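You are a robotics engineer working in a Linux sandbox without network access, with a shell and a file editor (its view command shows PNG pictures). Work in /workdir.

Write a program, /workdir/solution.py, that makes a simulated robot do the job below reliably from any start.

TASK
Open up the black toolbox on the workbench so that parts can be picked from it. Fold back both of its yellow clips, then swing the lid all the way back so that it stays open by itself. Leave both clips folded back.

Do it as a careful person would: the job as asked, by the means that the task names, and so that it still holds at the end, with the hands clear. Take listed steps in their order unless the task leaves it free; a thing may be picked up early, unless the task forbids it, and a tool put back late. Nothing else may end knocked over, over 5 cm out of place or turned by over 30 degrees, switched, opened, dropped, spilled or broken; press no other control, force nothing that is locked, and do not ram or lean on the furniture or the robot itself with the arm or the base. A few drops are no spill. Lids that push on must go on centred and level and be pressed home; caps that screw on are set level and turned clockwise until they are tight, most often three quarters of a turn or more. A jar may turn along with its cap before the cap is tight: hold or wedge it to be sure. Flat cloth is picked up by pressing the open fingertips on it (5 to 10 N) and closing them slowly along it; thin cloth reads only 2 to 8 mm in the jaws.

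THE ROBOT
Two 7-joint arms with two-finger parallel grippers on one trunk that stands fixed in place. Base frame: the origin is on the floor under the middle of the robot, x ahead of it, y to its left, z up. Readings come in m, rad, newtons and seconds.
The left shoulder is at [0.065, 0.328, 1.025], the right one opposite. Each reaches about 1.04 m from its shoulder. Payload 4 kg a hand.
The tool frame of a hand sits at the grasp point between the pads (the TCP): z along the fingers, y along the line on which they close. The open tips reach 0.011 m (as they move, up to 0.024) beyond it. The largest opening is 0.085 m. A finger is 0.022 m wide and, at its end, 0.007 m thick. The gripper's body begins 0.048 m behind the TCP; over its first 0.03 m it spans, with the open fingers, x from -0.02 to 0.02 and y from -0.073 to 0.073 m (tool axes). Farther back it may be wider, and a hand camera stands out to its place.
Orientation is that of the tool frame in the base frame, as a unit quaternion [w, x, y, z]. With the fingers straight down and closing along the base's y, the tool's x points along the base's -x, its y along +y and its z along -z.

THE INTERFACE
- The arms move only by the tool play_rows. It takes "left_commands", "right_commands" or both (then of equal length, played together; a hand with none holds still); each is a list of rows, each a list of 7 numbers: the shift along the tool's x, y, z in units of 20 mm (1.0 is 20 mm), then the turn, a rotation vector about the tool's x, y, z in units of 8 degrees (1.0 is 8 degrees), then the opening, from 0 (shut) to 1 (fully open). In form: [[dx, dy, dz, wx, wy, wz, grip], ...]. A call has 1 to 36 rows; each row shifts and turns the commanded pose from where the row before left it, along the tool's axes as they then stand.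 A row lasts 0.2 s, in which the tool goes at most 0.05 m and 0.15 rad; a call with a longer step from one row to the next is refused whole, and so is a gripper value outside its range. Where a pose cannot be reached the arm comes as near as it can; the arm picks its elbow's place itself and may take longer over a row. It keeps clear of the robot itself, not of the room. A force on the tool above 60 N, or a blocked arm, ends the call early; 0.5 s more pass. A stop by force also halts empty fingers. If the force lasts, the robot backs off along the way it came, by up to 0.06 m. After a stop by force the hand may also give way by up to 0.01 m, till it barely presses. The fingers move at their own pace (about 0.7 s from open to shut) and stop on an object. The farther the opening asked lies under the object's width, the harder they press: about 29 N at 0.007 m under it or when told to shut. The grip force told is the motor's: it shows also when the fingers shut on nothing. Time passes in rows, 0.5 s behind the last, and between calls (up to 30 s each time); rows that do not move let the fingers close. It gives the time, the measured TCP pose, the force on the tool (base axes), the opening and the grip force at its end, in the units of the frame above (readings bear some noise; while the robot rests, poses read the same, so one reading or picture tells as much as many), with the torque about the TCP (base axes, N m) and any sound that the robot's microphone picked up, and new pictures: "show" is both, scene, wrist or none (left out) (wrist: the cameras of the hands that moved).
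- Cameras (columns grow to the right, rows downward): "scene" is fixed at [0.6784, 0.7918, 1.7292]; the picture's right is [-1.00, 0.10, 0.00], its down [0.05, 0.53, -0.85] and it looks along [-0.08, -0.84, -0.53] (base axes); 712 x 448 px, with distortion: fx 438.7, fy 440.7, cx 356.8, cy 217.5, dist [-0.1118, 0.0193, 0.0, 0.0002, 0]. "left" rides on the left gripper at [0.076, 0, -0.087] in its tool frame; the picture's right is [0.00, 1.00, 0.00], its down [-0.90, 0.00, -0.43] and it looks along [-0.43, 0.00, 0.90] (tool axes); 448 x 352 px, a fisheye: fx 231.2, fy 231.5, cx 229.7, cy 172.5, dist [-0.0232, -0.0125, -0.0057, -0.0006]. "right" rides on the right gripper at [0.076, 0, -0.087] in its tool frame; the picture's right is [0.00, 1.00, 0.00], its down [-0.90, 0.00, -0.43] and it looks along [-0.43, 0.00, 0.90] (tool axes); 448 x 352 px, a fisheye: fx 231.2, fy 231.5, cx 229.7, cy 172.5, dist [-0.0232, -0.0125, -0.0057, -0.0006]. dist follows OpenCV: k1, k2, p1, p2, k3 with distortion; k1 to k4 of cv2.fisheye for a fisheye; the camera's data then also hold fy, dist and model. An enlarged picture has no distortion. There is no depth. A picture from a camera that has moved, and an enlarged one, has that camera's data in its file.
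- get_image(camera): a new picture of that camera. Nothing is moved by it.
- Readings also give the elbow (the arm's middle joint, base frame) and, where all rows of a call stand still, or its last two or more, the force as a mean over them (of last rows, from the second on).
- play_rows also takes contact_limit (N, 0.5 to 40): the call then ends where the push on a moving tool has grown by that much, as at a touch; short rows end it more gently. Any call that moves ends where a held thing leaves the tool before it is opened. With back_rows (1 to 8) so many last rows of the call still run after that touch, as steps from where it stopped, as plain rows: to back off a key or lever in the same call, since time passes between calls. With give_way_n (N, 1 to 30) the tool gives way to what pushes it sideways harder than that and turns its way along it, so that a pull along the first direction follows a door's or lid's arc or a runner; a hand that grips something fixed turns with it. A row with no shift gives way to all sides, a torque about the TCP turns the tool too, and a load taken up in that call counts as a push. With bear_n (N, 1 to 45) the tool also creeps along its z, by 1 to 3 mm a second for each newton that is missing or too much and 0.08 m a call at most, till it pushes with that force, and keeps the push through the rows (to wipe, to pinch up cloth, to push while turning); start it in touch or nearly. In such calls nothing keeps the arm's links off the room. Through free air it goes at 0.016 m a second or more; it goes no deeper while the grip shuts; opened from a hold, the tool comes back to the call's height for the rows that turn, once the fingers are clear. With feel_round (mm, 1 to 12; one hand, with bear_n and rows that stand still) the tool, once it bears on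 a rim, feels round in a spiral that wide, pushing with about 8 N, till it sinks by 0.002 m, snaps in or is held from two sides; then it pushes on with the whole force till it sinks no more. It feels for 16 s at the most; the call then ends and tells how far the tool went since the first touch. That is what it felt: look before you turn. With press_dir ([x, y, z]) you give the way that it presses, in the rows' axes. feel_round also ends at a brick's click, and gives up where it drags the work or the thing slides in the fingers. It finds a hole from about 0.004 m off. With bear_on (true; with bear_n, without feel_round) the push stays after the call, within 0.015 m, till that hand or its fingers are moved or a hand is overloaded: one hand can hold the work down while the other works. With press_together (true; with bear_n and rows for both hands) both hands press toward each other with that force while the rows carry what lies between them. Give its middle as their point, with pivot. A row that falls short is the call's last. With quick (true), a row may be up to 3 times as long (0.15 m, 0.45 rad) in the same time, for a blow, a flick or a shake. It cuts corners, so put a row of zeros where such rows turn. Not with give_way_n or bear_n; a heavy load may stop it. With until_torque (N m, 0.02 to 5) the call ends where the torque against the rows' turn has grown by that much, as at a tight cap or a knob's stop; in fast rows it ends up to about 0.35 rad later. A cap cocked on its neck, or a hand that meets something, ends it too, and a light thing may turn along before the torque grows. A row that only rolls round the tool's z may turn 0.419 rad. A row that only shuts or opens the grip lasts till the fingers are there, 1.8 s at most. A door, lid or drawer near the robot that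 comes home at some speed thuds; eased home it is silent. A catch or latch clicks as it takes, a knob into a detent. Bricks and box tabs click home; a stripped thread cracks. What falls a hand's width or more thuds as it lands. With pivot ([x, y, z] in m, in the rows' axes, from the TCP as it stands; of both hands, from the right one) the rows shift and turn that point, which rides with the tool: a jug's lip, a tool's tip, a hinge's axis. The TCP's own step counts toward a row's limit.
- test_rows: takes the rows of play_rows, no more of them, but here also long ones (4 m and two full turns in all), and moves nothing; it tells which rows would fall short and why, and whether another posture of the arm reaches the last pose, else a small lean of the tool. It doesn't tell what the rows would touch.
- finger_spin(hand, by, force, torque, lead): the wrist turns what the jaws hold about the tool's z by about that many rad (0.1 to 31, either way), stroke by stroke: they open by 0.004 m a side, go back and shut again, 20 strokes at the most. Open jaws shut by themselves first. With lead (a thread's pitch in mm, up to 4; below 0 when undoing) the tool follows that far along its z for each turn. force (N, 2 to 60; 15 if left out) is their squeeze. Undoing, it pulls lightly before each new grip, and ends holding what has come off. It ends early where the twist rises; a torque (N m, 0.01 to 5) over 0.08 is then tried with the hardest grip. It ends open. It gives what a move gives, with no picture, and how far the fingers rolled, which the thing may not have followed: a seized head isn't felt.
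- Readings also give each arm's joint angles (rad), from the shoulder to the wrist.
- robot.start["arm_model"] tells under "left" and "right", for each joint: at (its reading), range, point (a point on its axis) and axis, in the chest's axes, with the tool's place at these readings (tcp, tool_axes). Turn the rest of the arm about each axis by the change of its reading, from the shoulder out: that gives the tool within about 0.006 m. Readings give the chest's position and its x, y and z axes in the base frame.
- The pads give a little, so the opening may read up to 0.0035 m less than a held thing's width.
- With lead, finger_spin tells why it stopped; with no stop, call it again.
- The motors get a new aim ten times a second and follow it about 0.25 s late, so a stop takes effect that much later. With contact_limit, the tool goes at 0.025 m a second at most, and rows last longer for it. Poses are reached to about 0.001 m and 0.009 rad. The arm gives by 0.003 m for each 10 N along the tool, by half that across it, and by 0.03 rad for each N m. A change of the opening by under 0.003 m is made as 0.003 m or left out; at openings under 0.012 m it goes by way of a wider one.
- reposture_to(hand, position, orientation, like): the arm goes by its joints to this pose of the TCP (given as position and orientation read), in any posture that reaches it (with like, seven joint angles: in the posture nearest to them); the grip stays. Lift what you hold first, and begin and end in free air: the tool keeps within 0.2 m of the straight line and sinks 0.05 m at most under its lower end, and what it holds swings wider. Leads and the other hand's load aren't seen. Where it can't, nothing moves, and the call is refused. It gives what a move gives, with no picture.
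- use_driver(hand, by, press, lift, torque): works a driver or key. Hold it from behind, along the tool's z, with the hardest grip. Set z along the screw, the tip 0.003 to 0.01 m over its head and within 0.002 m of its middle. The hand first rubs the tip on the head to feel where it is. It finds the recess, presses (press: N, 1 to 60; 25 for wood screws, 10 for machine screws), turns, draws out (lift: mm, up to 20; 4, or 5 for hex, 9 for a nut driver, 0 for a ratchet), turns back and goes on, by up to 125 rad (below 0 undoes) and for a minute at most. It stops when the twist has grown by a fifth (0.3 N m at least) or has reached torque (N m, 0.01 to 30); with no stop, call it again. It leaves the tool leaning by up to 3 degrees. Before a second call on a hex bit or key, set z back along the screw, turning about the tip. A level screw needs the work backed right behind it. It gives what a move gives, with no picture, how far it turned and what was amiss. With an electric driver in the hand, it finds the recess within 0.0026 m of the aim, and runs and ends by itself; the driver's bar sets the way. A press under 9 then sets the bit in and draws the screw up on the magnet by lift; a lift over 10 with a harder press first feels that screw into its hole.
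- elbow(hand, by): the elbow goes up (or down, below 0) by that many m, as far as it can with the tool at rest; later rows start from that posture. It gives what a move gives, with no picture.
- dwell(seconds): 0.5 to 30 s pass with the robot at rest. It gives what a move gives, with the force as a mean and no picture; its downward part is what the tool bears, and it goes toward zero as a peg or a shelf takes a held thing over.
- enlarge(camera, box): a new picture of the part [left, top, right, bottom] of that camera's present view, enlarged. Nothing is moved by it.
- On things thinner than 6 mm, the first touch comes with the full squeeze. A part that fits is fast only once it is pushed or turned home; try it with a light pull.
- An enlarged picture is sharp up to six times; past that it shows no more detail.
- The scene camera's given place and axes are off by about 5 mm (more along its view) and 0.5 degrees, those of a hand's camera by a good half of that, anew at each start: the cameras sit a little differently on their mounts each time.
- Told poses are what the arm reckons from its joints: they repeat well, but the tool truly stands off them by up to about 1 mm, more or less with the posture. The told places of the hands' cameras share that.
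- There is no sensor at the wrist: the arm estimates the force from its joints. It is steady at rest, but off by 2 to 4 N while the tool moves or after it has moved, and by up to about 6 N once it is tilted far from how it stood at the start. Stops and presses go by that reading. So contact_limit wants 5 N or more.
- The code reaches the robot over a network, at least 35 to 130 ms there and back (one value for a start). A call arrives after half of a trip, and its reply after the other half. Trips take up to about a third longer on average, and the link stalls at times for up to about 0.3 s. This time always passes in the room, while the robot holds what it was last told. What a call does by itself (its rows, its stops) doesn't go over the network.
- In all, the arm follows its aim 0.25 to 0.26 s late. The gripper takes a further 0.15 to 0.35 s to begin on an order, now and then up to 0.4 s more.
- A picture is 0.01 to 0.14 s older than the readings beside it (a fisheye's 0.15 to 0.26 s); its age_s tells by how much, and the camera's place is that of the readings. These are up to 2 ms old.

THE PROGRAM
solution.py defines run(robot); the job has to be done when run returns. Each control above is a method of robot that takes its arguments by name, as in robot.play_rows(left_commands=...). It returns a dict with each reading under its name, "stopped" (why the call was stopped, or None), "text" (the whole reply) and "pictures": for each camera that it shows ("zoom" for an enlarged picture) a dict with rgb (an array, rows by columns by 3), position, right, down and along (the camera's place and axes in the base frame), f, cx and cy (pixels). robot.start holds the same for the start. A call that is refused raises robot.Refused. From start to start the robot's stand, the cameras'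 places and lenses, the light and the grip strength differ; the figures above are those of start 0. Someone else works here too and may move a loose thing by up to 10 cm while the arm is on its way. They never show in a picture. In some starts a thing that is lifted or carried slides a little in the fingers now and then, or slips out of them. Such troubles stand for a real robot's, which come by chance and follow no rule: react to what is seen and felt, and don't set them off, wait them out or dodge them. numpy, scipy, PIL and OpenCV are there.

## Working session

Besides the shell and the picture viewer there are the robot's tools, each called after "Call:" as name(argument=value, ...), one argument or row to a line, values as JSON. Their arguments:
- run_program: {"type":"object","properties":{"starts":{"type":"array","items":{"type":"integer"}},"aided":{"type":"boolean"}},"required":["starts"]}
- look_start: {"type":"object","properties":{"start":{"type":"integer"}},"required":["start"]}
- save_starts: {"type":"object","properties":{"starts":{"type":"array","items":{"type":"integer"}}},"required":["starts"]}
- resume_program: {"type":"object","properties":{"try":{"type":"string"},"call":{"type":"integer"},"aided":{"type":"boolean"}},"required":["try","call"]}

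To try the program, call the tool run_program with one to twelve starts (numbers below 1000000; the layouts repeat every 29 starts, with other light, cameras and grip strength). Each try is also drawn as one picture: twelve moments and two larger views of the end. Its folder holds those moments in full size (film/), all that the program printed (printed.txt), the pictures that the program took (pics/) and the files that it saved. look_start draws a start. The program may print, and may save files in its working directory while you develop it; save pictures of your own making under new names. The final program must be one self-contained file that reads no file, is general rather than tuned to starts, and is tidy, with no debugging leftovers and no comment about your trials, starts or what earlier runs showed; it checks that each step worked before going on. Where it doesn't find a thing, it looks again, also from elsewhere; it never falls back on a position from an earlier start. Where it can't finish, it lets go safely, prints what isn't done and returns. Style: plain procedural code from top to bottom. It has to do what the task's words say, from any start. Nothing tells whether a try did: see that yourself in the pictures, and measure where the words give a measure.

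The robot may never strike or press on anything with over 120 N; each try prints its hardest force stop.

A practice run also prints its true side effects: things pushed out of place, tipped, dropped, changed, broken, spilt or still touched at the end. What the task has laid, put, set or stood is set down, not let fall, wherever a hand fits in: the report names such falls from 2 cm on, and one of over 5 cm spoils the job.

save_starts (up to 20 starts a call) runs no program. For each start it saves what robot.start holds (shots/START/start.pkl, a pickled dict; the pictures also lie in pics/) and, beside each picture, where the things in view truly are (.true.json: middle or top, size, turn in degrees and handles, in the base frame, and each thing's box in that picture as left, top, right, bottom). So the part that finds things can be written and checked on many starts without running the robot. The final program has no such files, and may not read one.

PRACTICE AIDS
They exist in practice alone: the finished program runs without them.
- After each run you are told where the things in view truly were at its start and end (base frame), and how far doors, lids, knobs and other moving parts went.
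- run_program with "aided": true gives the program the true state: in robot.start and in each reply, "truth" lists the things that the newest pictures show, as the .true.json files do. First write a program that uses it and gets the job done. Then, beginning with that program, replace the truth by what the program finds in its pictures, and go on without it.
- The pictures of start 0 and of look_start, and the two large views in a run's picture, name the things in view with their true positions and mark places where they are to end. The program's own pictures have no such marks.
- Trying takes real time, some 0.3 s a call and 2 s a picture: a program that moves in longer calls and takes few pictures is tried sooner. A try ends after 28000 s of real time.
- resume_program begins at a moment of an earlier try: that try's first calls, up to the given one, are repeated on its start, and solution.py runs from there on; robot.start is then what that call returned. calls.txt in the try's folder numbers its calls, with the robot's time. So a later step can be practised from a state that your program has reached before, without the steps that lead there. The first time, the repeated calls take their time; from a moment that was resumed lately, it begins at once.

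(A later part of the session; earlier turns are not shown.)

View /workdir/pics/m0.png

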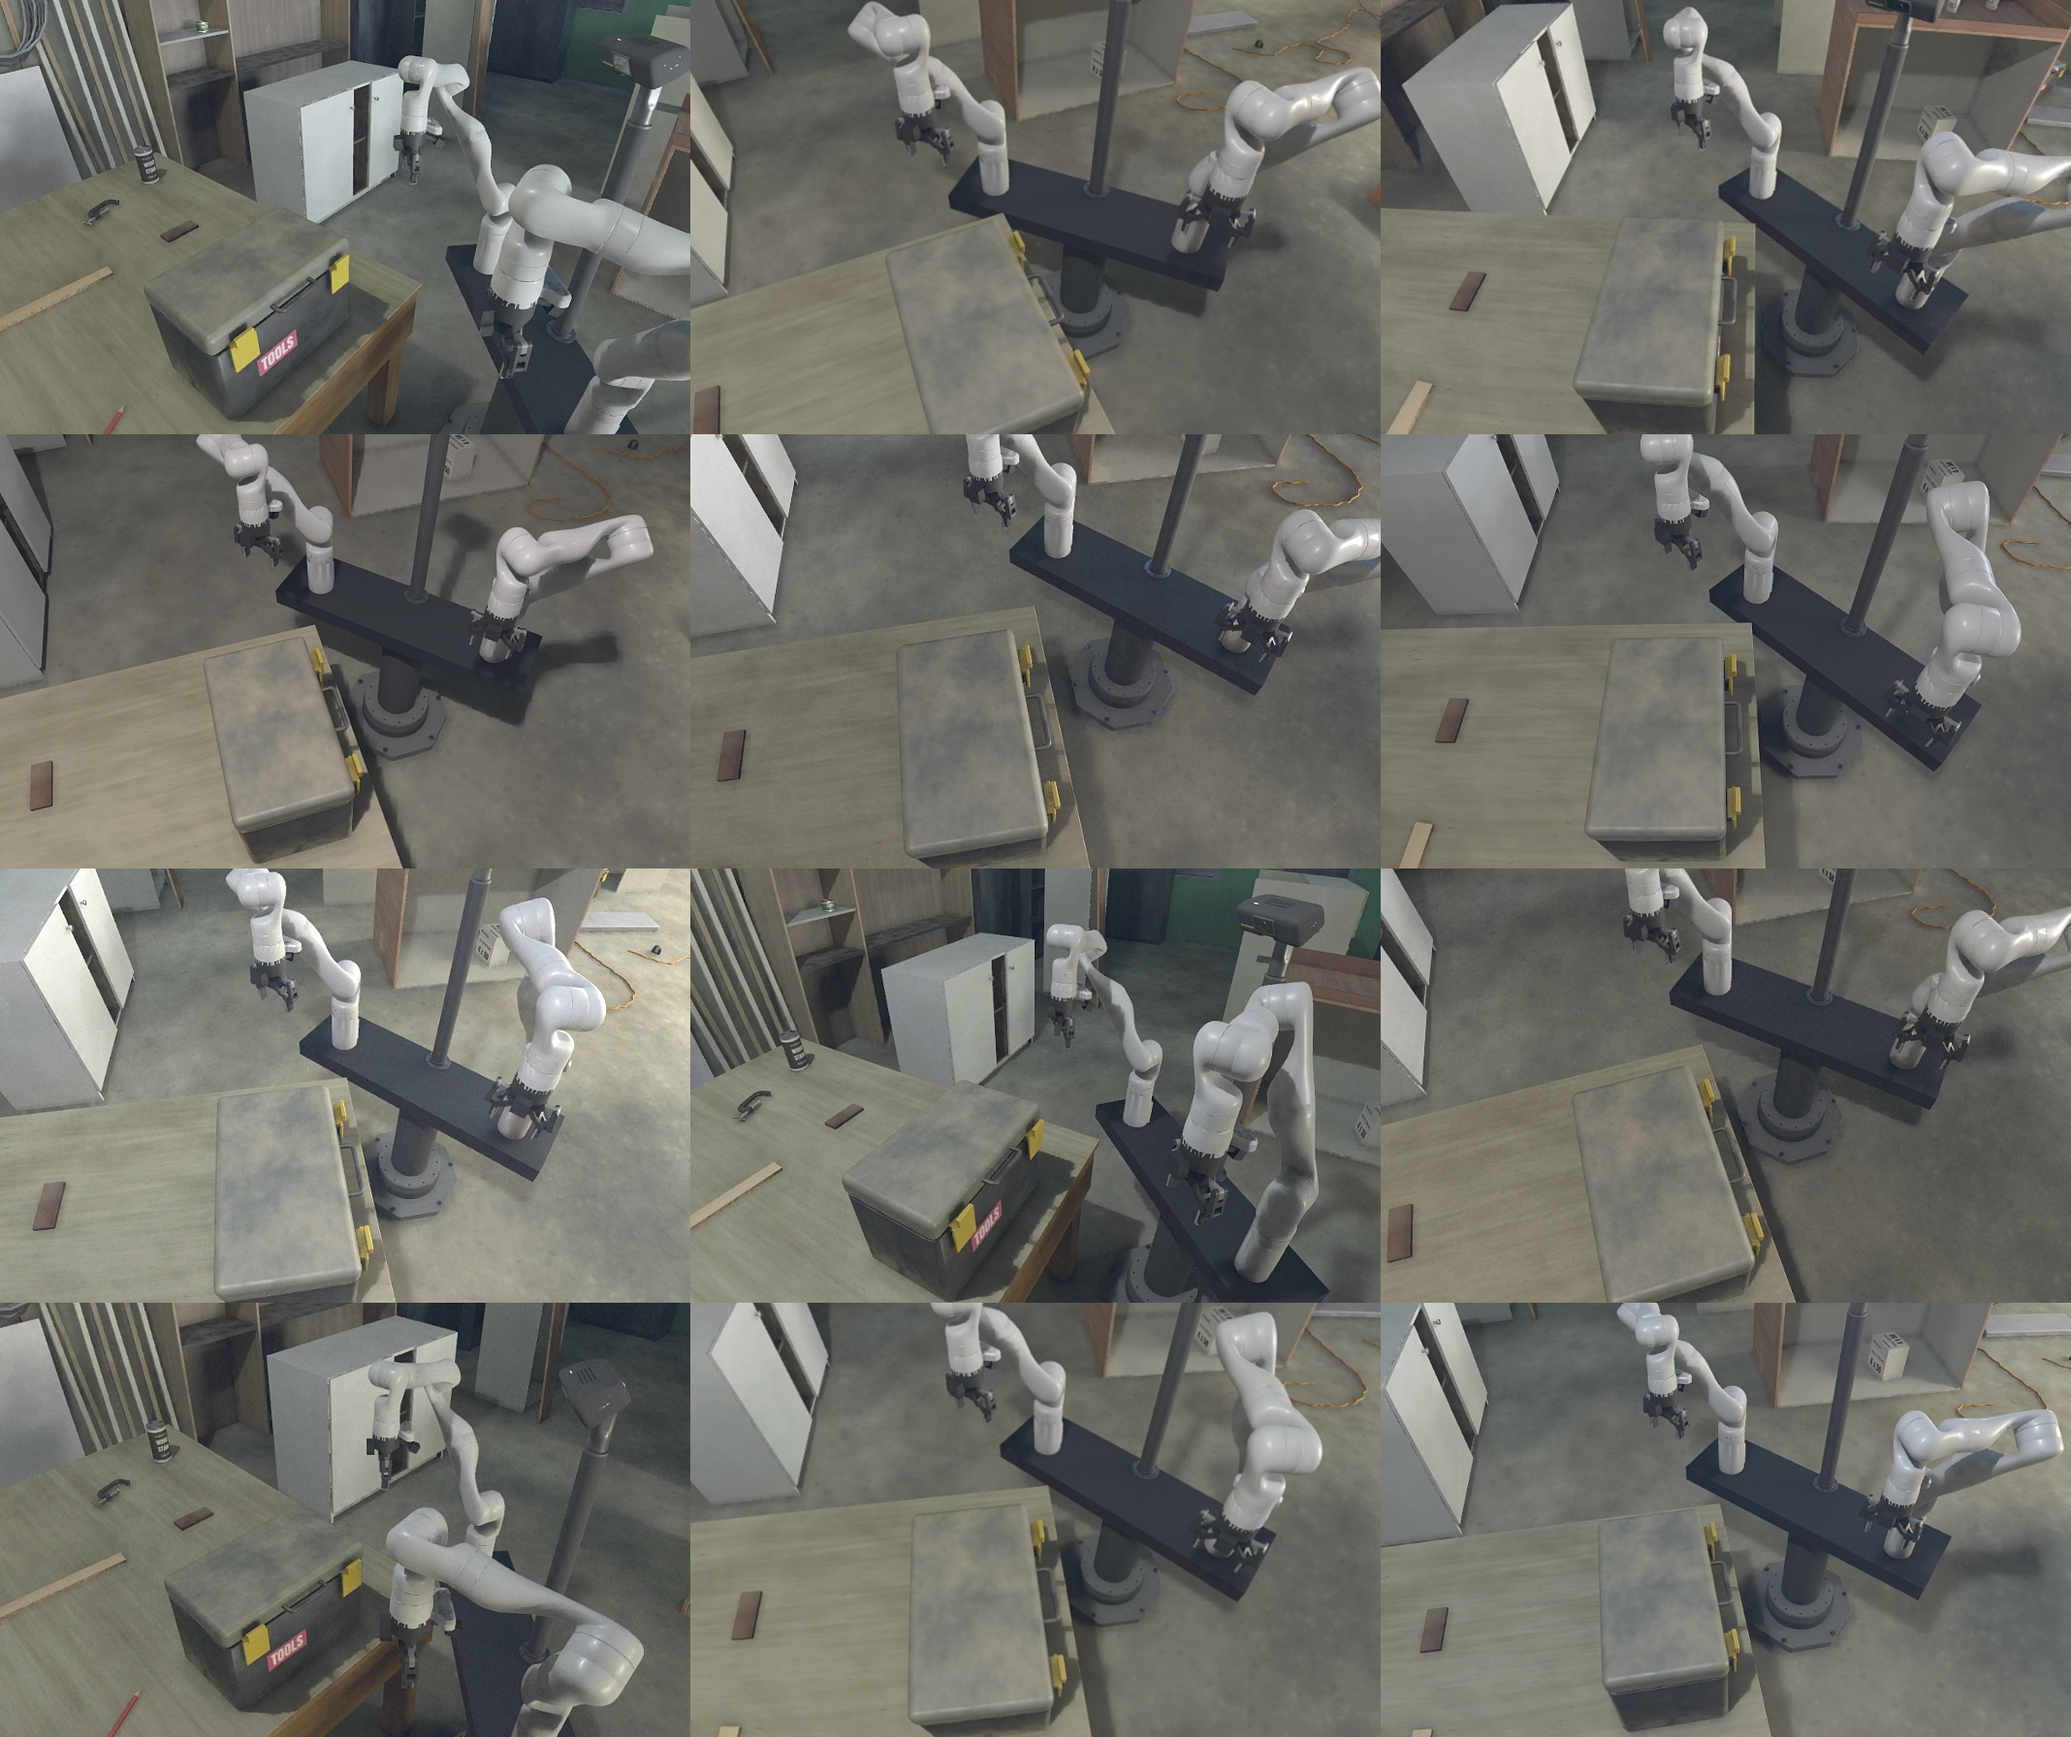

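View /workdir/pics/m12.png

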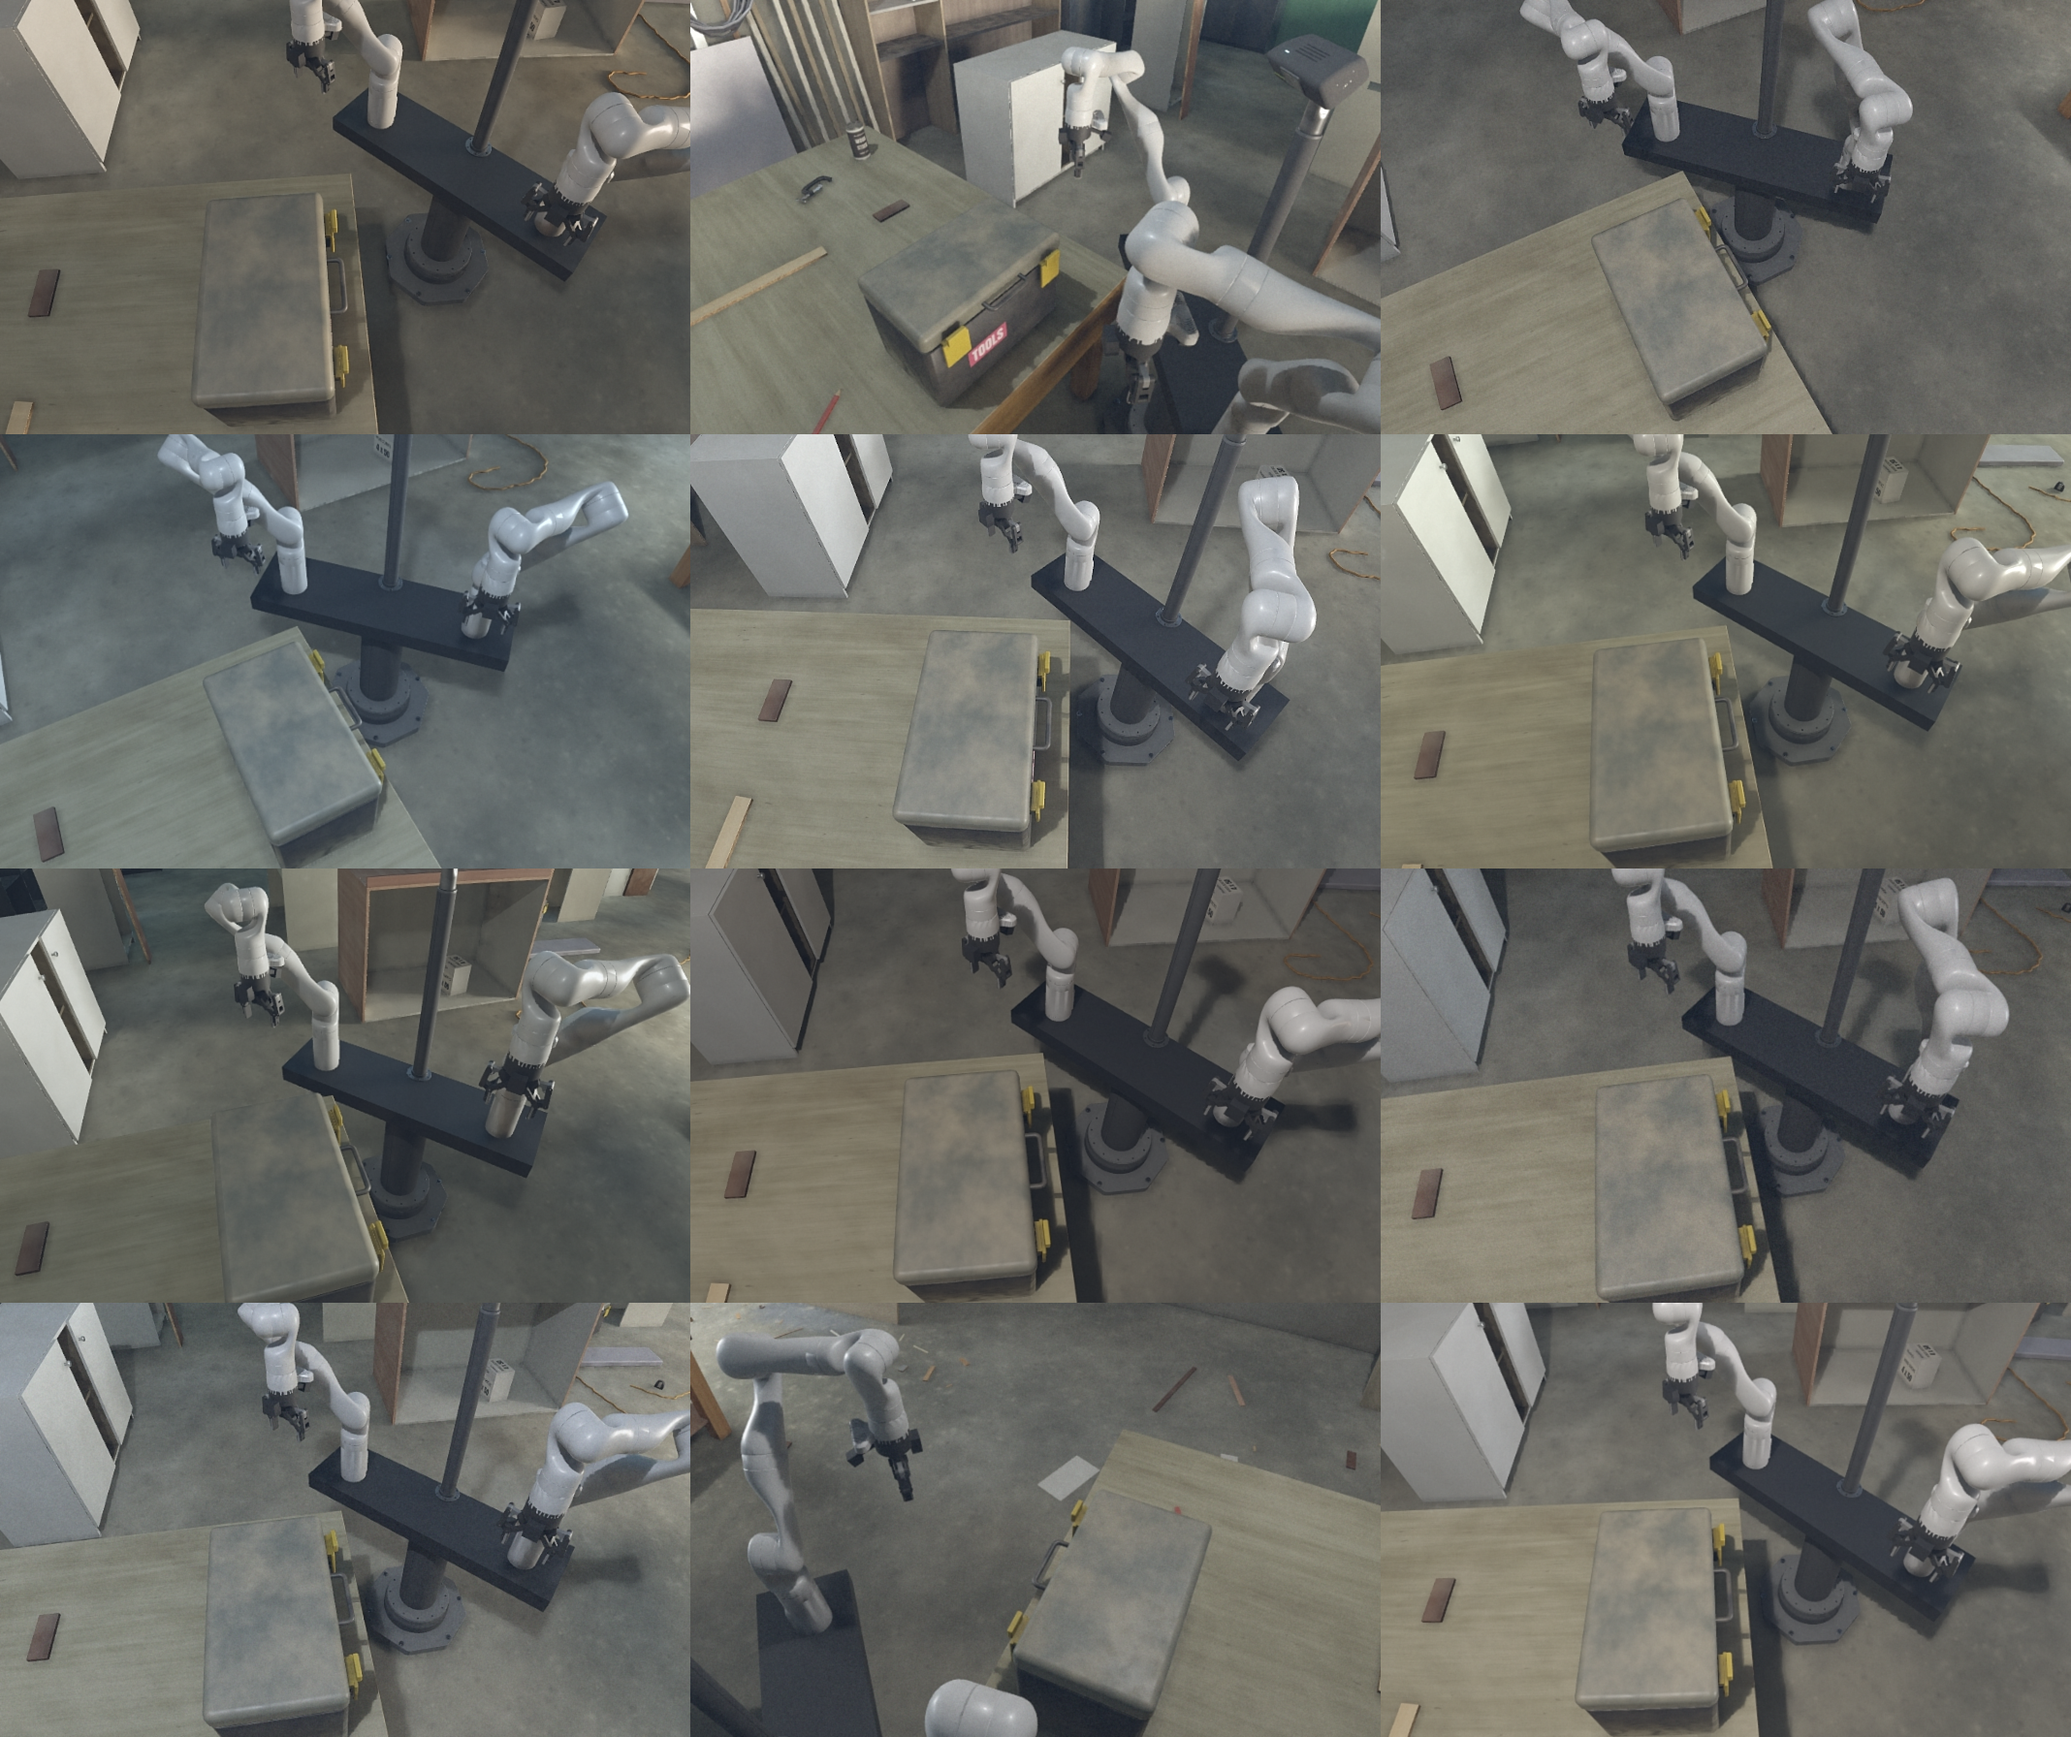

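View /workdir/pics/m24.png

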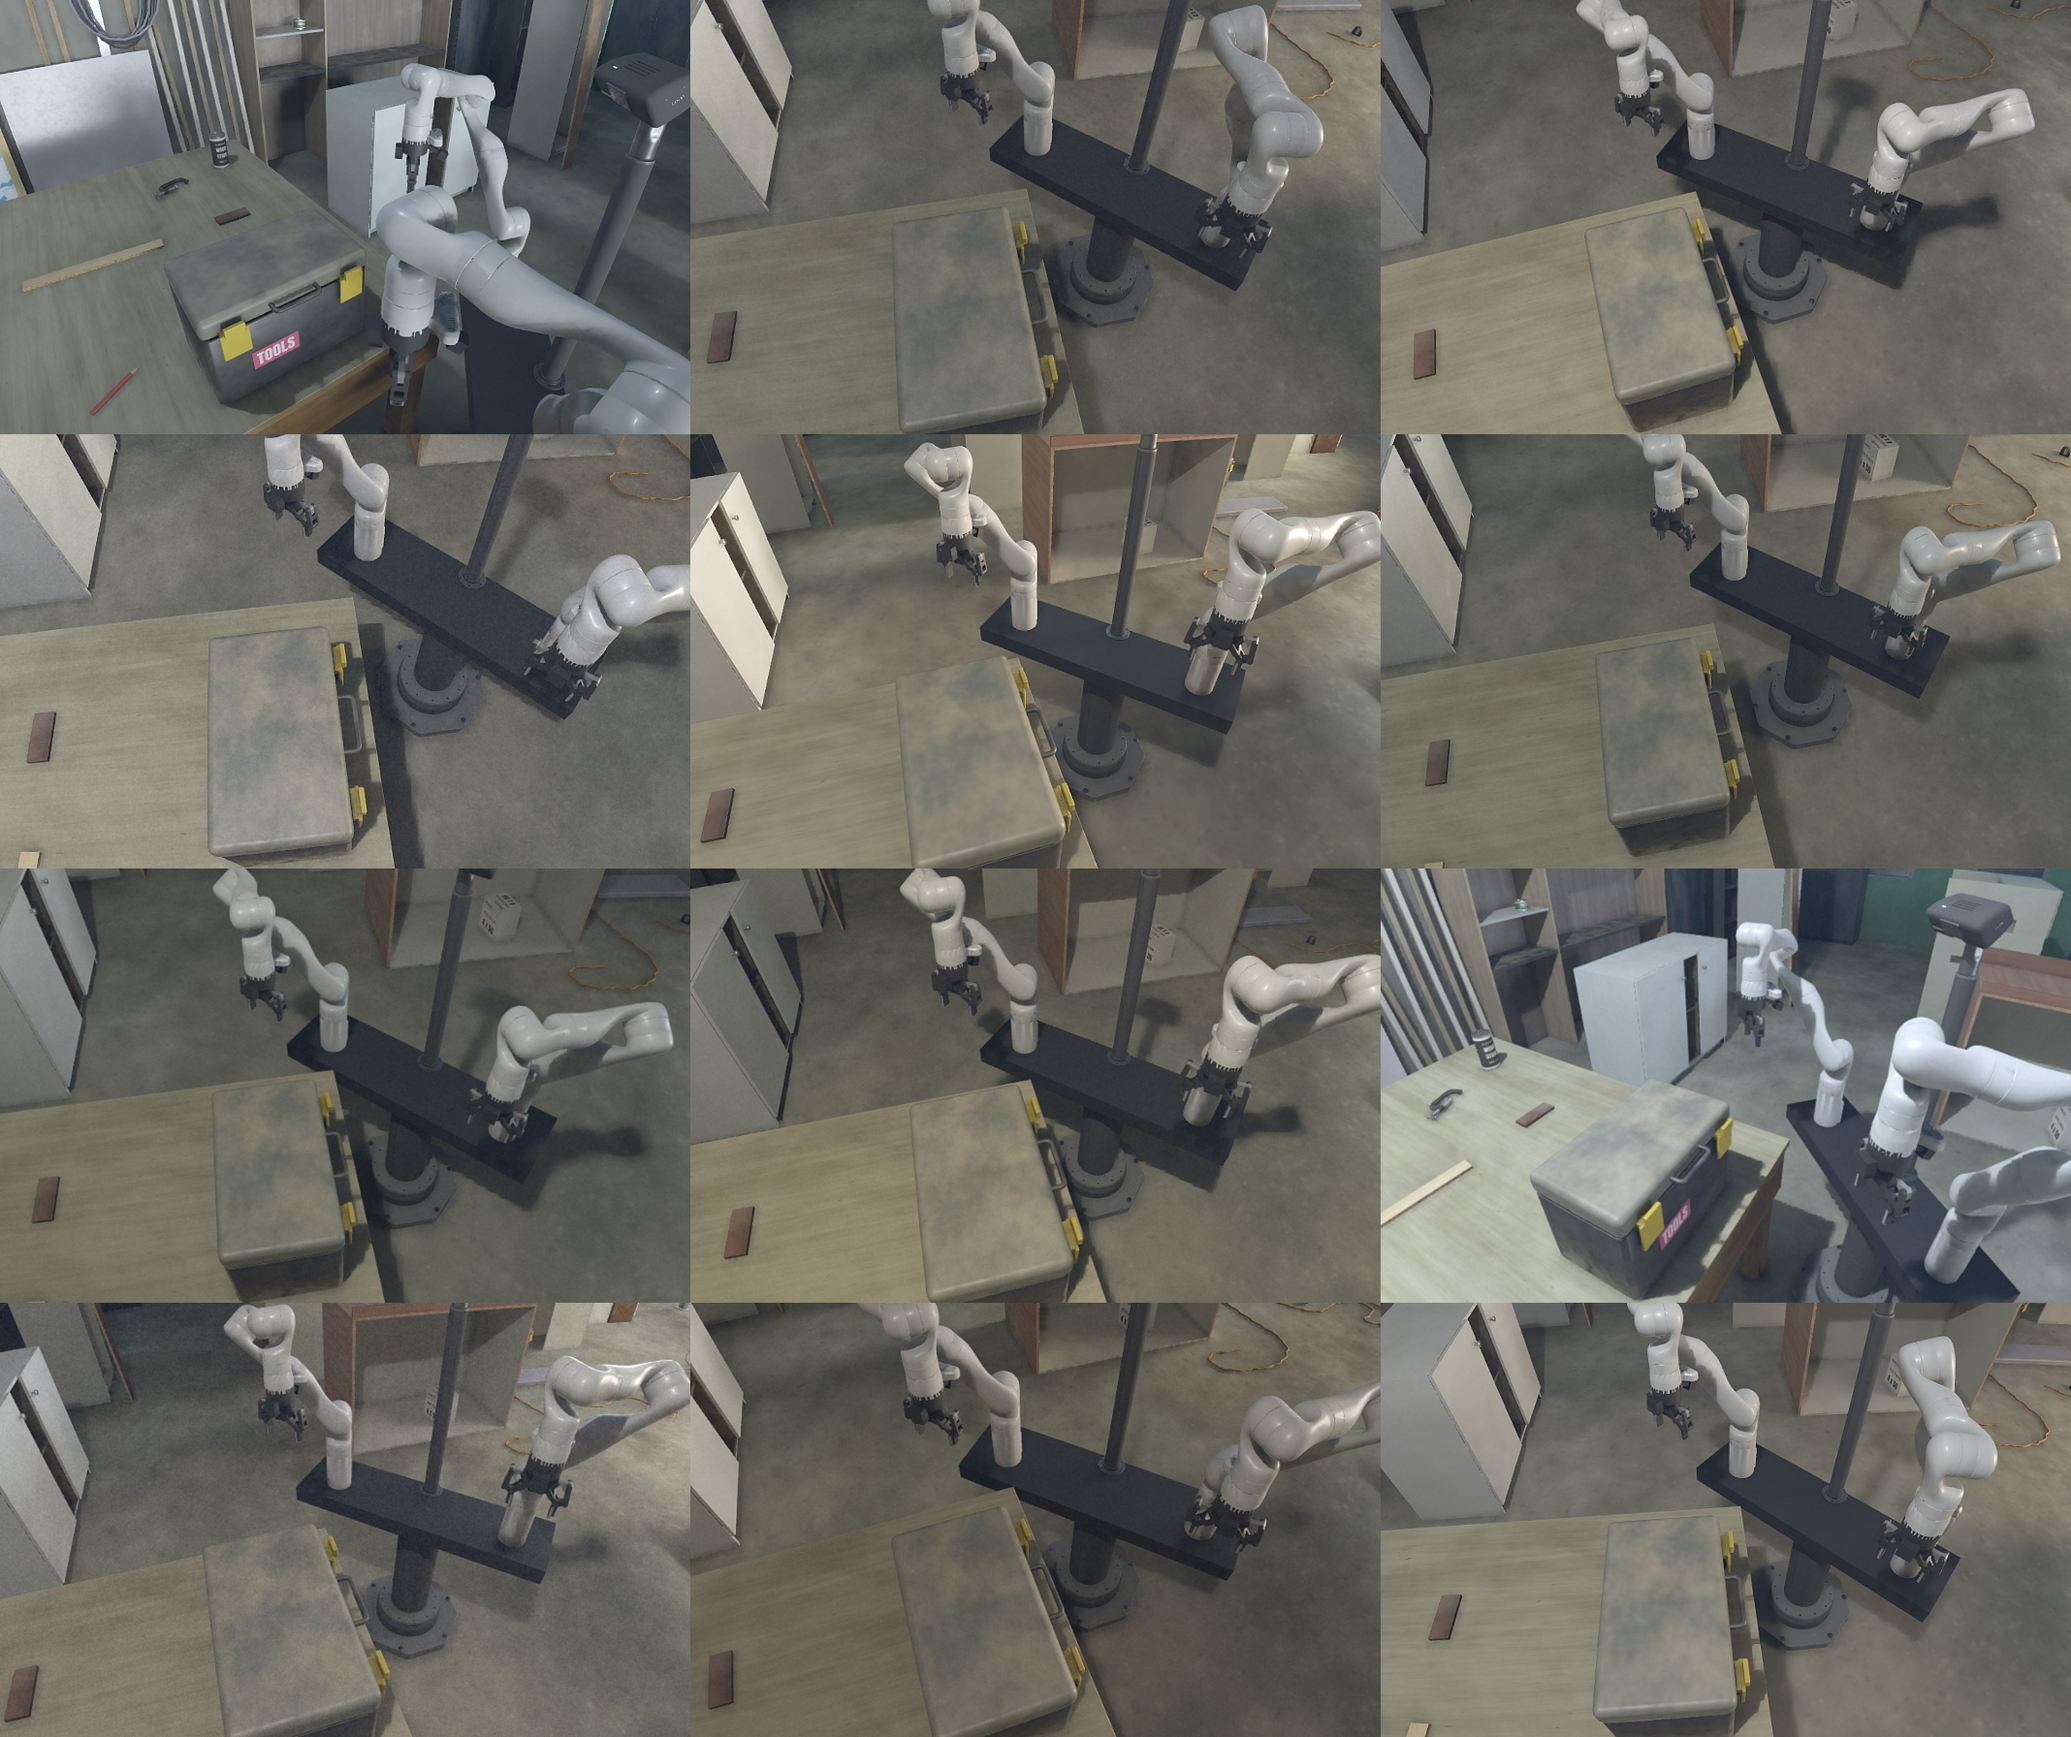

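```bash
mkdir -p /workdir/dev; cd /workdir; cat > dev/lib.py <<'E'
import numpy as np, cv2
from scipy.spatial.transform import Rotation as Rot
from PIL import Image
UP=np.array([0,0,1.])
def unit(v):
    v=np.asarray(v,float); return v/np.linalg.norm(v)
def pose_of(r,hand):
    w,x,y,z=r[hand+'_orientation']
    return np.array(r[hand+'_position'],float),Rot.from_quat([x,y,z,w]).as_matrix()
def quat(R):
    x,y,z,w=Rot.from_matrix(R).as_quat(); return [w,x,y,z]
def frame(z,xh):
    z=unit(z); x=unit(np.asarray(xh,float)-np.dot(xh,z)*z); return np.column_stack([x,np.cross(z,x),z])
def rows_through(start,poses,grip,step=0.04,turn=0.13):
    rows=[]; p,R=start
    for q,Q in poses:
        rv=Rot.from_matrix(R.T@Q).as_rotvec()
        n=max(1,int(np.ceil(max(np.linalg.norm(q-p)/step,np.linalg.norm(rv)/turn))))
        d=(q-p)/n; dR=Rot.from_rotvec(rv/n).as_matrix()
        for i in range(n):
            rows.append([*(R.T@d/0.02),*(np.degrees(rv/n)/8),grip]); R=R@dR
        p,R=q,Q
    return [[float(v) for v in r] for r in rows]
class S: pass
def rep(r,hand,tag=''):
    p,R=pose_of(r,hand)
    print(tag,hand,'t',r['time_s'],'p',np.round(S.B.T@(p-S.O),4),'z',np.round(S.B.T@R[:,2],3),'x',np.round(S.B.T@R[:,0],3),'F',np.round(S.B.T@np.array(r[hand+'_contact_force']),1),'T',np.round(S.B.T@np.array(r[hand+'_torque']),2),'w',r[hand+'_gripper_width'],r[hand+'_gripper_force'],'q',np.round(r[hand+'_joint angles'],2),'stop',r['stopped'],r.get('sound',''))
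    if 'truth' in r:
        t=r['truth']; t=t['things'] if isinstance(t,dict) else t
        print('    ',[(x['name'][13:],x.get('now')) for x in t if 'now' in x])
def go(robot,hand,poses,grip,step=0.04,turn=0.13,tag='',**kw):
    rows=rows_through(pose_of(S.r,hand),poses,grip,step,turn)
    show=kw.pop('show',None)
    for i in range(0,len(rows),36):
        k=dict(kw)
        if show and i+36>=len(rows): k['show']=show
        S.r=robot.play_rows(**{hand+'_commands':rows[i:i+36]},**k)
        if S.r['stopped']: break
    rep(S.r,hand,tag)
    return S.r
def set_box(O,ang=np.pi/4):
    S.O=np.array([O[0],O[1],0.]); u=np.array([np.cos(ang),np.sin(ang),0]); S.B=np.column_stack([u,np.cross(UP,u),UP])
def box_from_truth(r):
    t=r['truth']; t=t['things'] if isinstance(t,dict) else t
    d={x['name']:x for x in t}
    set_box((np.array(d['near toolbox left clip']['pivot'])+np.array(d['near toolbox right clip']['pivot']))/2)
def W(p,z,x):
    return S.O+S.B@np.array(p,float),S.B@frame(z,x)
CAMP=np.array([0.076,0,-0.087]); CAMR=np.array([[0,1,0],[-0.9026,0,-0.4305],[-0.4305,0,0.9026]]).T
def campose(c,at,up=UP):
    a=unit(np.array(at,float)-np.array(c,float)); d=unit(-np.asarray(up,float)+np.dot(up,a)*a); C=np.column_stack([np.cross(d,a),d,a])
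    R=C@CAMR.T; return S.O+S.B@(np.array(c,float)-R@CAMP),S.B@R
E
cat > dev/mk.sh <<'E'
#!/bin/bash
cat /workdir/dev/lib.py /workdir/dev/$1 > /workdir/solution.py
E
chmod +x dev/mk.sh
cat > dev/kin.py <<'E'
import numpy as np,pickle,sys
sys.path.insert(0,'/workdir/dev')
from lib import *
D0=pickle.load(open('/workdir/shots/0/start.pkl','rb'))
AM=D0['arm_model']; CH=np.array([0,0,1.0247])
def fk(hand,q,full=False):
    m=AM[hand]; R=np.eye(3); t=np.zeros(3); pts=[];axs=[]
    for a,p,d in zip(m['axis'],m['point'],np.array(q)-np.array(m['at'])):
        a=np.array(a);p=np.array(p)
        pts.append(R@p+t+CH); axs.append(R@a)
        K=np.array([[0,-a[2],a[1]],[a[2],0,-a[0]],[-a[1],a[0],0]])/np.linalg.norm(a)
        Q=np.eye(3)+np.sin(d)*K+(1-np.cos(d))*K@K
        t=t+R@(p-Q@p); R=R@Q
    p=R@np.array(m['tcp'])+t+CH; T=R@np.array(m['tool_axes']).T
    return (p,T,np.array(pts),np.array(axs)) if full else (p,T)
def ik(hand,p,R,q0,it=60):
    q=np.array(q0,float); lo,hi=np.array(AM[hand]['range']).T
    for i in range(it):
        pp,T,pts,axs=fk(hand,q,True)
        e=np.r_[p-pp,0.3*Rot.from_matrix(R@T.T).as_rotvec()]
        if np.linalg.norm(e)<2e-4: break
        J=np.vstack([np.cross(axs,pp-pts).T,0.3*axs.T])
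        free=np.ones(7,bool)
        for _ in range(3):
            Jf=J*free
            dq=Jf.T@np.linalg.solve(Jf@Jf.T+1e-4*np.eye(6),e)
            bad=((q+dq>hi-.03)&(dq>0))|((q+dq<lo+.03)&(dq<0))
            if not (bad&free).any(): break
            free&=~bad
        dq*=min(1,0.3/max(np.abs(dq).max(),1e-9))
        q=np.clip(q+dq,lo+.03,hi-.03)
    return q,np.linalg.norm(e)
def track(hand,q,poses,verbose=True):
    p,R=fk(hand,q)
    for P,Q in poses:
        rv=Rot.from_matrix(R.T@Q).as_rotvec(); n=max(1,int(np.ceil(max(np.linalg.norm(P-p)/0.03,np.linalg.norm(rv)/0.1)))); worst=0
        for i in range(1,n+1):
            q,e=ik(hand,p+(P-p)*i/n,R@Rot.from_rotvec(rv*i/n).as_matrix(),q); worst=max(worst,e)
        p,R=P,Q
        if verbose:
            pts=fk(hand,q,True)[2]
            print(hand,np.round(S.B.T@(P-S.O),3),'err %.4f'%worst,np.round(q,2),'elbow',np.round(S.B.T@(pts[3]-S.O),2),'wrist',np.round(S.B.T@(pts[5]-S.O),2))
    return q
E
cat > dev/t1.py <<'E'
from kin import *
set_box([0.733,0.0445])
qL=AM['left']['at']; qR=AM['right']['at']
print(fk('left',qL))
for up in (UP,-UP):
  print(up)
  track('left',qL,[campose([0,0.33,1.2],[0,0,1.0],up),campose([0.16,0.22,1.02],[0.16,0,1.0],up),campose([0.16,0.05,1.28],[0.16,0.0,1.0],up)])
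  track('right',qR,[campose([-0.42,0.02,1.2],[-0.16,0,1.0],up),campose([-0.42,0.02,1.05],[-0.16,0.02,1.0],up)])
E
cd dev; python3 t1.py; python3 -c "
import pickle
for s in range(29):
    d=pickle.load(open(f'/workdir/shots/{s}/start.pkl','rb')); print(s,d['left_joint angles'],d['right_joint angles'])
" | head -14
```

```text
(array([0.3741, 0.3357, 1.129 ]), array([[-1.0e+00, -1.0e-03,  1.2e-03],
       [-1.0e-03,  1.0e+00, -1.0e-04],
       [-1.2e-03, -1.0e-04, -1.0e+00]]))
[0. 0. 1.]
left [0.    0.251 1.116] err 0.0000 [ 1.84 -1.24  1.38  2.31 -0.44 -0.24  1.62] elbow [0.08 0.86 1.17] wrist [-0.    0.56  1.15]
left [0.16  0.112 0.979] err 0.0000 [ 2.27 -2.16  1.29  1.55  0.07  0.28  2.04] elbow [0.08 0.7  0.8 ] wrist [0.16 0.4  0.87]
left [0.16  0.061 1.165] err 0.0002 [ 3.02 -0.92  2.48  0.28  0.17  1.51  0.64] elbow [-0.02  0.46  1.28] wrist [0.16 0.24 1.42]
right [-0.351  0.015  1.108] err 0.0255 [ 1.62 -0.77  1.34  2.44  0.47 -0.23  0.34] elbow [-0.93 -0.01  1.33] wrist [-0.64  0.01  1.2 ]
right [-0.317  0.02   0.998] err 0.0498 [ 2.51 -1.25  2.76  2.44  1.33 -1.63  0.61] elbow [-0.66 -0.18  1.16] wrist [-0.61  0.    0.91]
[-0. -0. -1.]
left [0.    0.219 1.169] err 0.0000 [ 2.38 -0.93  1.1   1.42  1.03  1.47  2.96] elbow [0.06 0.66 1.28] wrist [0.   0.39 1.43]
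left [0.16  0.106 1.041] err 0.0775 [ 2.27 -1.41  1.34  1.52  1.46  0.79  3.02] elbow [0.14 0.7  1.1 ] wrist [0.17 0.4  1.18]
left [ 0.16  -0.     1.176] err 0.2939 [ 2.71 -0.81  1.88  1.16  0.96  1.1   3.02] elbow [0.   0.56 1.32] wrist [0.04 0.25 1.35]
right [-0.313  0.012  1.157] err 0.0000 [ 2.42 -0.86  1.03  1.56  1.01  1.56  2.68] elbow [-0.71 -0.1   1.3 ] wrist [-0.45  0.02  1.43]
right [-0.305  0.02   1.06 ] err 0.0001 [ 2.19 -1.18  1.01  2.23  1.54  1.    2.35] elbow [-0.8  -0.17  1.19] wrist [-0.55  0.02  1.24]
0 [1.904, -0.581, 1.162, 1.62, 0.538, 1.747, 2.435] [2.039, -0.735, 1.047, 1.618, 0.651, 1.876, 2.238]
1 [1.902, -0.581, 1.161, 1.62, 0.538, 1.749, 2.435] [2.04, -0.733, 1.051, 1.618, 0.651, 1.874, 2.236]
2 [1.902, -0.579, 1.162, 1.62, 0.538, 1.749, 2.435] [2.04, -0.733, 1.047, 1.618, 0.653, 1.874, 2.238]
3 [1.904, -0.581, 1.162, 1.62, 0.536, 1.749, 2.435] [2.042, -0.731, 1.049, 1.62, 0.653, 1.876, 2.236]
4 [1.904, -0.581, 1.162, 1.62, 0.538, 1.747, 2.433] [2.04, -0.733, 1.047, 1.62, 0.653, 1.873, 2.238]
5 [-1.911, -0.377, -1.337, 1.569, -0.368, 1.656, -2.583] [2.039, -0.733, 1.047, 1.62, 0.653, 1.874, 2.238]
6 [-1.913, -0.379, -1.339, 1.569, -0.368, 1.658, -2.583] [2.039, -0.733, 1.047, 1.62, 0.653, 1.874, 2.238]
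7 [-1.913, -0.377, -1.337, 1.569, -0.368, 1.658, -2.583] [2.039, -0.733, 1.049, 1.618, 0.649, 1.874, 2.236]
8 [1.902, -0.581, 1.162, 1.62, 0.536, 1.749, 2.435] [2.039, -0.733, 1.047, 1.62, 0.653, 1.874, 2.236]
9 [1.904, -0.581, 1.162, 1.62, 0.538, 1.747, 2.435] [2.04, -0.733, 1.049, 1.62, 0.653, 1.873, 2.234]
10 [-1.911, -0.377, -1.337, 1.569, -0.368, 1.656, -2.585] [2.04, -0.733, 1.047, 1.618, 0.653, 1.874, 2.238]
11 [1.904, -0.581, 1.162, 1.621, 0.538, 1.749, 2.435] [2.039, -0.735, 1.047, 1.618, 0.653, 1.873, 2.236]
12 [1.904, -0.579, 1.162, 1.621, 0.536, 1.749, 2.435] [2.037, -0.731, 1.047, 1.618, 0.653, 1.876, 2.238]
13 [1.902, -0.581, 1.162, 1.62, 0.538, 1.747, 2.435] [2.04, -0.733, 1.047, 1.618, 0.653, 1.874, 2.238]
```

```bash
cd /workdir; cat > dev/e1.py <<'E'
def zoom(robot,cam,pt,half,name):
    pic=robot.get_image(camera=cam)['pictures'][cam]
    Image.fromarray(pic['rgb']).save(name+'_full.png')
    v=S.O+S.B@np.array(pt,float)-pic['position']
    c=np.array([v@pic['right'],v@pic['down'],v@pic['along']])
    th=np.arctan2(np.hypot(c[0],c[1]),c[2]); k=th/np.hypot(c[0],c[1]) if cam!='scene' else 1/c[2]
    x,y=pic['cx']+pic['f']*k*c[0],pic['cy']+pic['f']*k*c[1]
    z=robot.enlarge(camera=cam,box=[int(x-half),int(y-half*0.78),int(x+half),int(y+half*0.78)])
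    print(name,{a:(b if a!='rgb' else b.shape) for a,b in z['pictures']['zoom'].items()})
    Image.fromarray(z['pictures']['zoom']['rgb']).save(name+'.png')
def run(robot):
    S.r=robot.start; box_from_truth(S.r)
    print(S.r['truth'])
    go(robot,'left',[campose([0,0.33,1.2],[0,0,1.0])],1,tag='front')
    print(S.r['text'])
    zoom(robot,'left',[0,0,1.0],150,'a_front')
    zoom(robot,'left',[0,0.02,1.03],60,'a_handle')
    go(robot,'left',[campose([0.16,0.22,1.06],[0.16,0,0.97])],1,tag='frontclip')
    zoom(robot,'left',[0.16,0,1.0],70,'b_clip')
    go(robot,'left',[campose([0.1,0.2,1.3],[0.1,0,1.0]),campose([0.10,0.03,1.28],[0.10,0.03,1.0],[0,-1,0])],1,tag='topclip')
    zoom(robot,'left',[0.16,0.01,1.03],50,'c_clip')
    zoom(robot,'left',[0.0,0.01,1.03],80,'c_handle')
    go(robot,'left',[campose([0,0.33,1.3],[0,0,1.0])],1,tag='front')
    go(robot,'right',[campose([-0.42,0.02,1.25],[-0.16,0.02,1.0],-UP),campose([-0.42,0.02,1.02],[-0.16,0.02,0.96],-UP)],1,tag='side')
    zoom(robot,'right',[-0.19,0.02,1.0],70,'d_clip')
    zoom(robot,'right',[-0.19,-0.1,1.0],150,'d_side')
E
dev/mk.sh e1.py
```

```text
(no output)
```

Call:
run_program(
  starts=[0],
  aided=true,
)

```text
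start 0: the program crashed; ended at 19 s after 19 calls; force stops 0; side effects: toolbox lid was not taken as far as it goes; picture: runs/003_start0/film.png
truly, at the start (base frame, m): near toolbox left clip middle [0.839, 0.165, 0.995], turned to 0.0 degrees (shut 0.0, open 100.0); near toolbox right clip middle [0.612, -0.061, 0.995], turned to 0.0 degrees (shut 0.0, open 100.0); near toolbox lid middle [0.834, -0.056, 1.031], turned to -0.0 degrees (shut 0.0, open 105.0)
truly, at the end (base frame, m): near toolbox left clip middle [0.839, 0.165, 0.995], turned to 0.0 degrees (shut 0.0, open 100.0); near toolbox right clip middle [0.612, -0.061, 0.995], turned to 0.0 degrees (shut 0.0, open 100.0); near toolbox lid middle [0.834, -0.056, 1.031], turned to -0.0 degrees (shut 0.0, open 105.0); near toolbox middle [0.83, -0.052, 0.88], turned -135.0 degrees
truly, parts that move: near toolbox left clip turns from 0 (shut) to 100 (open) degrees: 0 at the start, 0 to 0 on the way, 0 at the end; near toolbox right clip turns from 0 (shut) to 100 (open) degrees: 0 at the start, 0 to 0 on the way, 0 at the end; near toolbox lid turns from 0 (shut) to 105 (open) degrees: -0 at the start, -0 to -0 on the way, -0 at the end
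2]), 'along': array([ 0.6529, -0.6556, -0.3794]), 'f': 680.7, 'cx': 229.7, 'cy': 313.8, 'age_s': 0.24, 'rgb': (448, 448, 3)}
topclip left t 11.3 p [0.0996 0.0706 1.1707] z [ 0.001 -0.478 -0.878] x [ 0.002 -0.878  0.478] F [-0.7  2.3  0.6] T [-0.16  0.08 -0.34] w 0.0853 0.0 q [ 3.06 -0.85  2.33  0.38  0.39  1.57  0.5 ] stop None 
     [('left clip', 0.0), ('right clip', 0.0), ('lid', -0.0)]
c_clip {'position': array([0.771 , 0.1467, 1.2833]), 'right': array([-0.7064, -0.7078, -0.0014]), 'down': array([-0.7067,  0.7054, -0.0546]), 'along': array([ 0.0397, -0.0376, -0.9986]), 'f': 929.6, 'cx': 466.9, 'cy': 311.7, 'age_s': 0.241, 'rgb': (448, 448, 3)}
c_handle {'position': array([0.7709, 0.1468, 1.2835]), 'right': array([-0.7066, -0.7076, -0.0015]), 'down': array([-0.7064,  0.7057, -0.0551]), 'along': array([ 0.0401, -0.0378, -0.9985]), 'f': 481.9, 'cx': -11.3, 'cy': 279.4, 'age_s': 0.233, 'rgb': (448, 448, 3)}
front left t 15.3 p [-2.0000e-04  2.6780e-01  1.2004e+00] z [-0.002 -0.958 -0.288] x [-0.001 -0.288  0.958] F [0.6 2.1 0.7] T [ 0.08  0.14 -0.15] w 0.0853 0.0 q [ 1.59 -0.77  1.25  2.06 -0.19  0.25  0.97] stop None 
     [('left clip', 0.0), ('right clip', 0.0), ('lid', -0.0)]
side right t 18.4 p [-0.3044  0.0197  1.0253] z [ 0.784  0.    -0.621] x [-0.621  0.001 -0.784] F [-0.9 -1.9  0.7] T [-0.06  0.01  0.2 ] w 0.0853 0.0 q [ 2.17 -1.14  1.14  2.27  1.59  0.89  2.31] stop None 
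     [('left clip', 0.0), ('right clip', 0.0), ('lid', -0.0)]
d_clip {'position': array([ 0.4216, -0.2389,  1.0194]), 'right': array([-0.7063,  0.7079,  0.0028]), 'down': array([0.1606, 0.1564, 0.9746]), 'along': array([ 0.6895,  0.6888, -0.2241]), 'f': 677.1, 'cx': 226.4, 'cy': 119.5, 'age_s': 0.226, 'rgb': (448, 448, 3)}
Traceback (most recent call last):
  File "solution.py", line 78, in run
    zoom(robot,'right',[-0.19,-0.1,1.0],150,'d_side')
    ~~~~^^^^^^^^^^^^^^^^^^^^^^^^^^^^^^^^^^^^^^^^^^^^^
  File "solution.py", line 60, in zoom
    z=robot.enlarge(camera=cam,box=[int(x-half),int(y-half*0.78),int(x+half),int(y+half*0.78)])
Refused: -30 is not a number from 0 to 448
```

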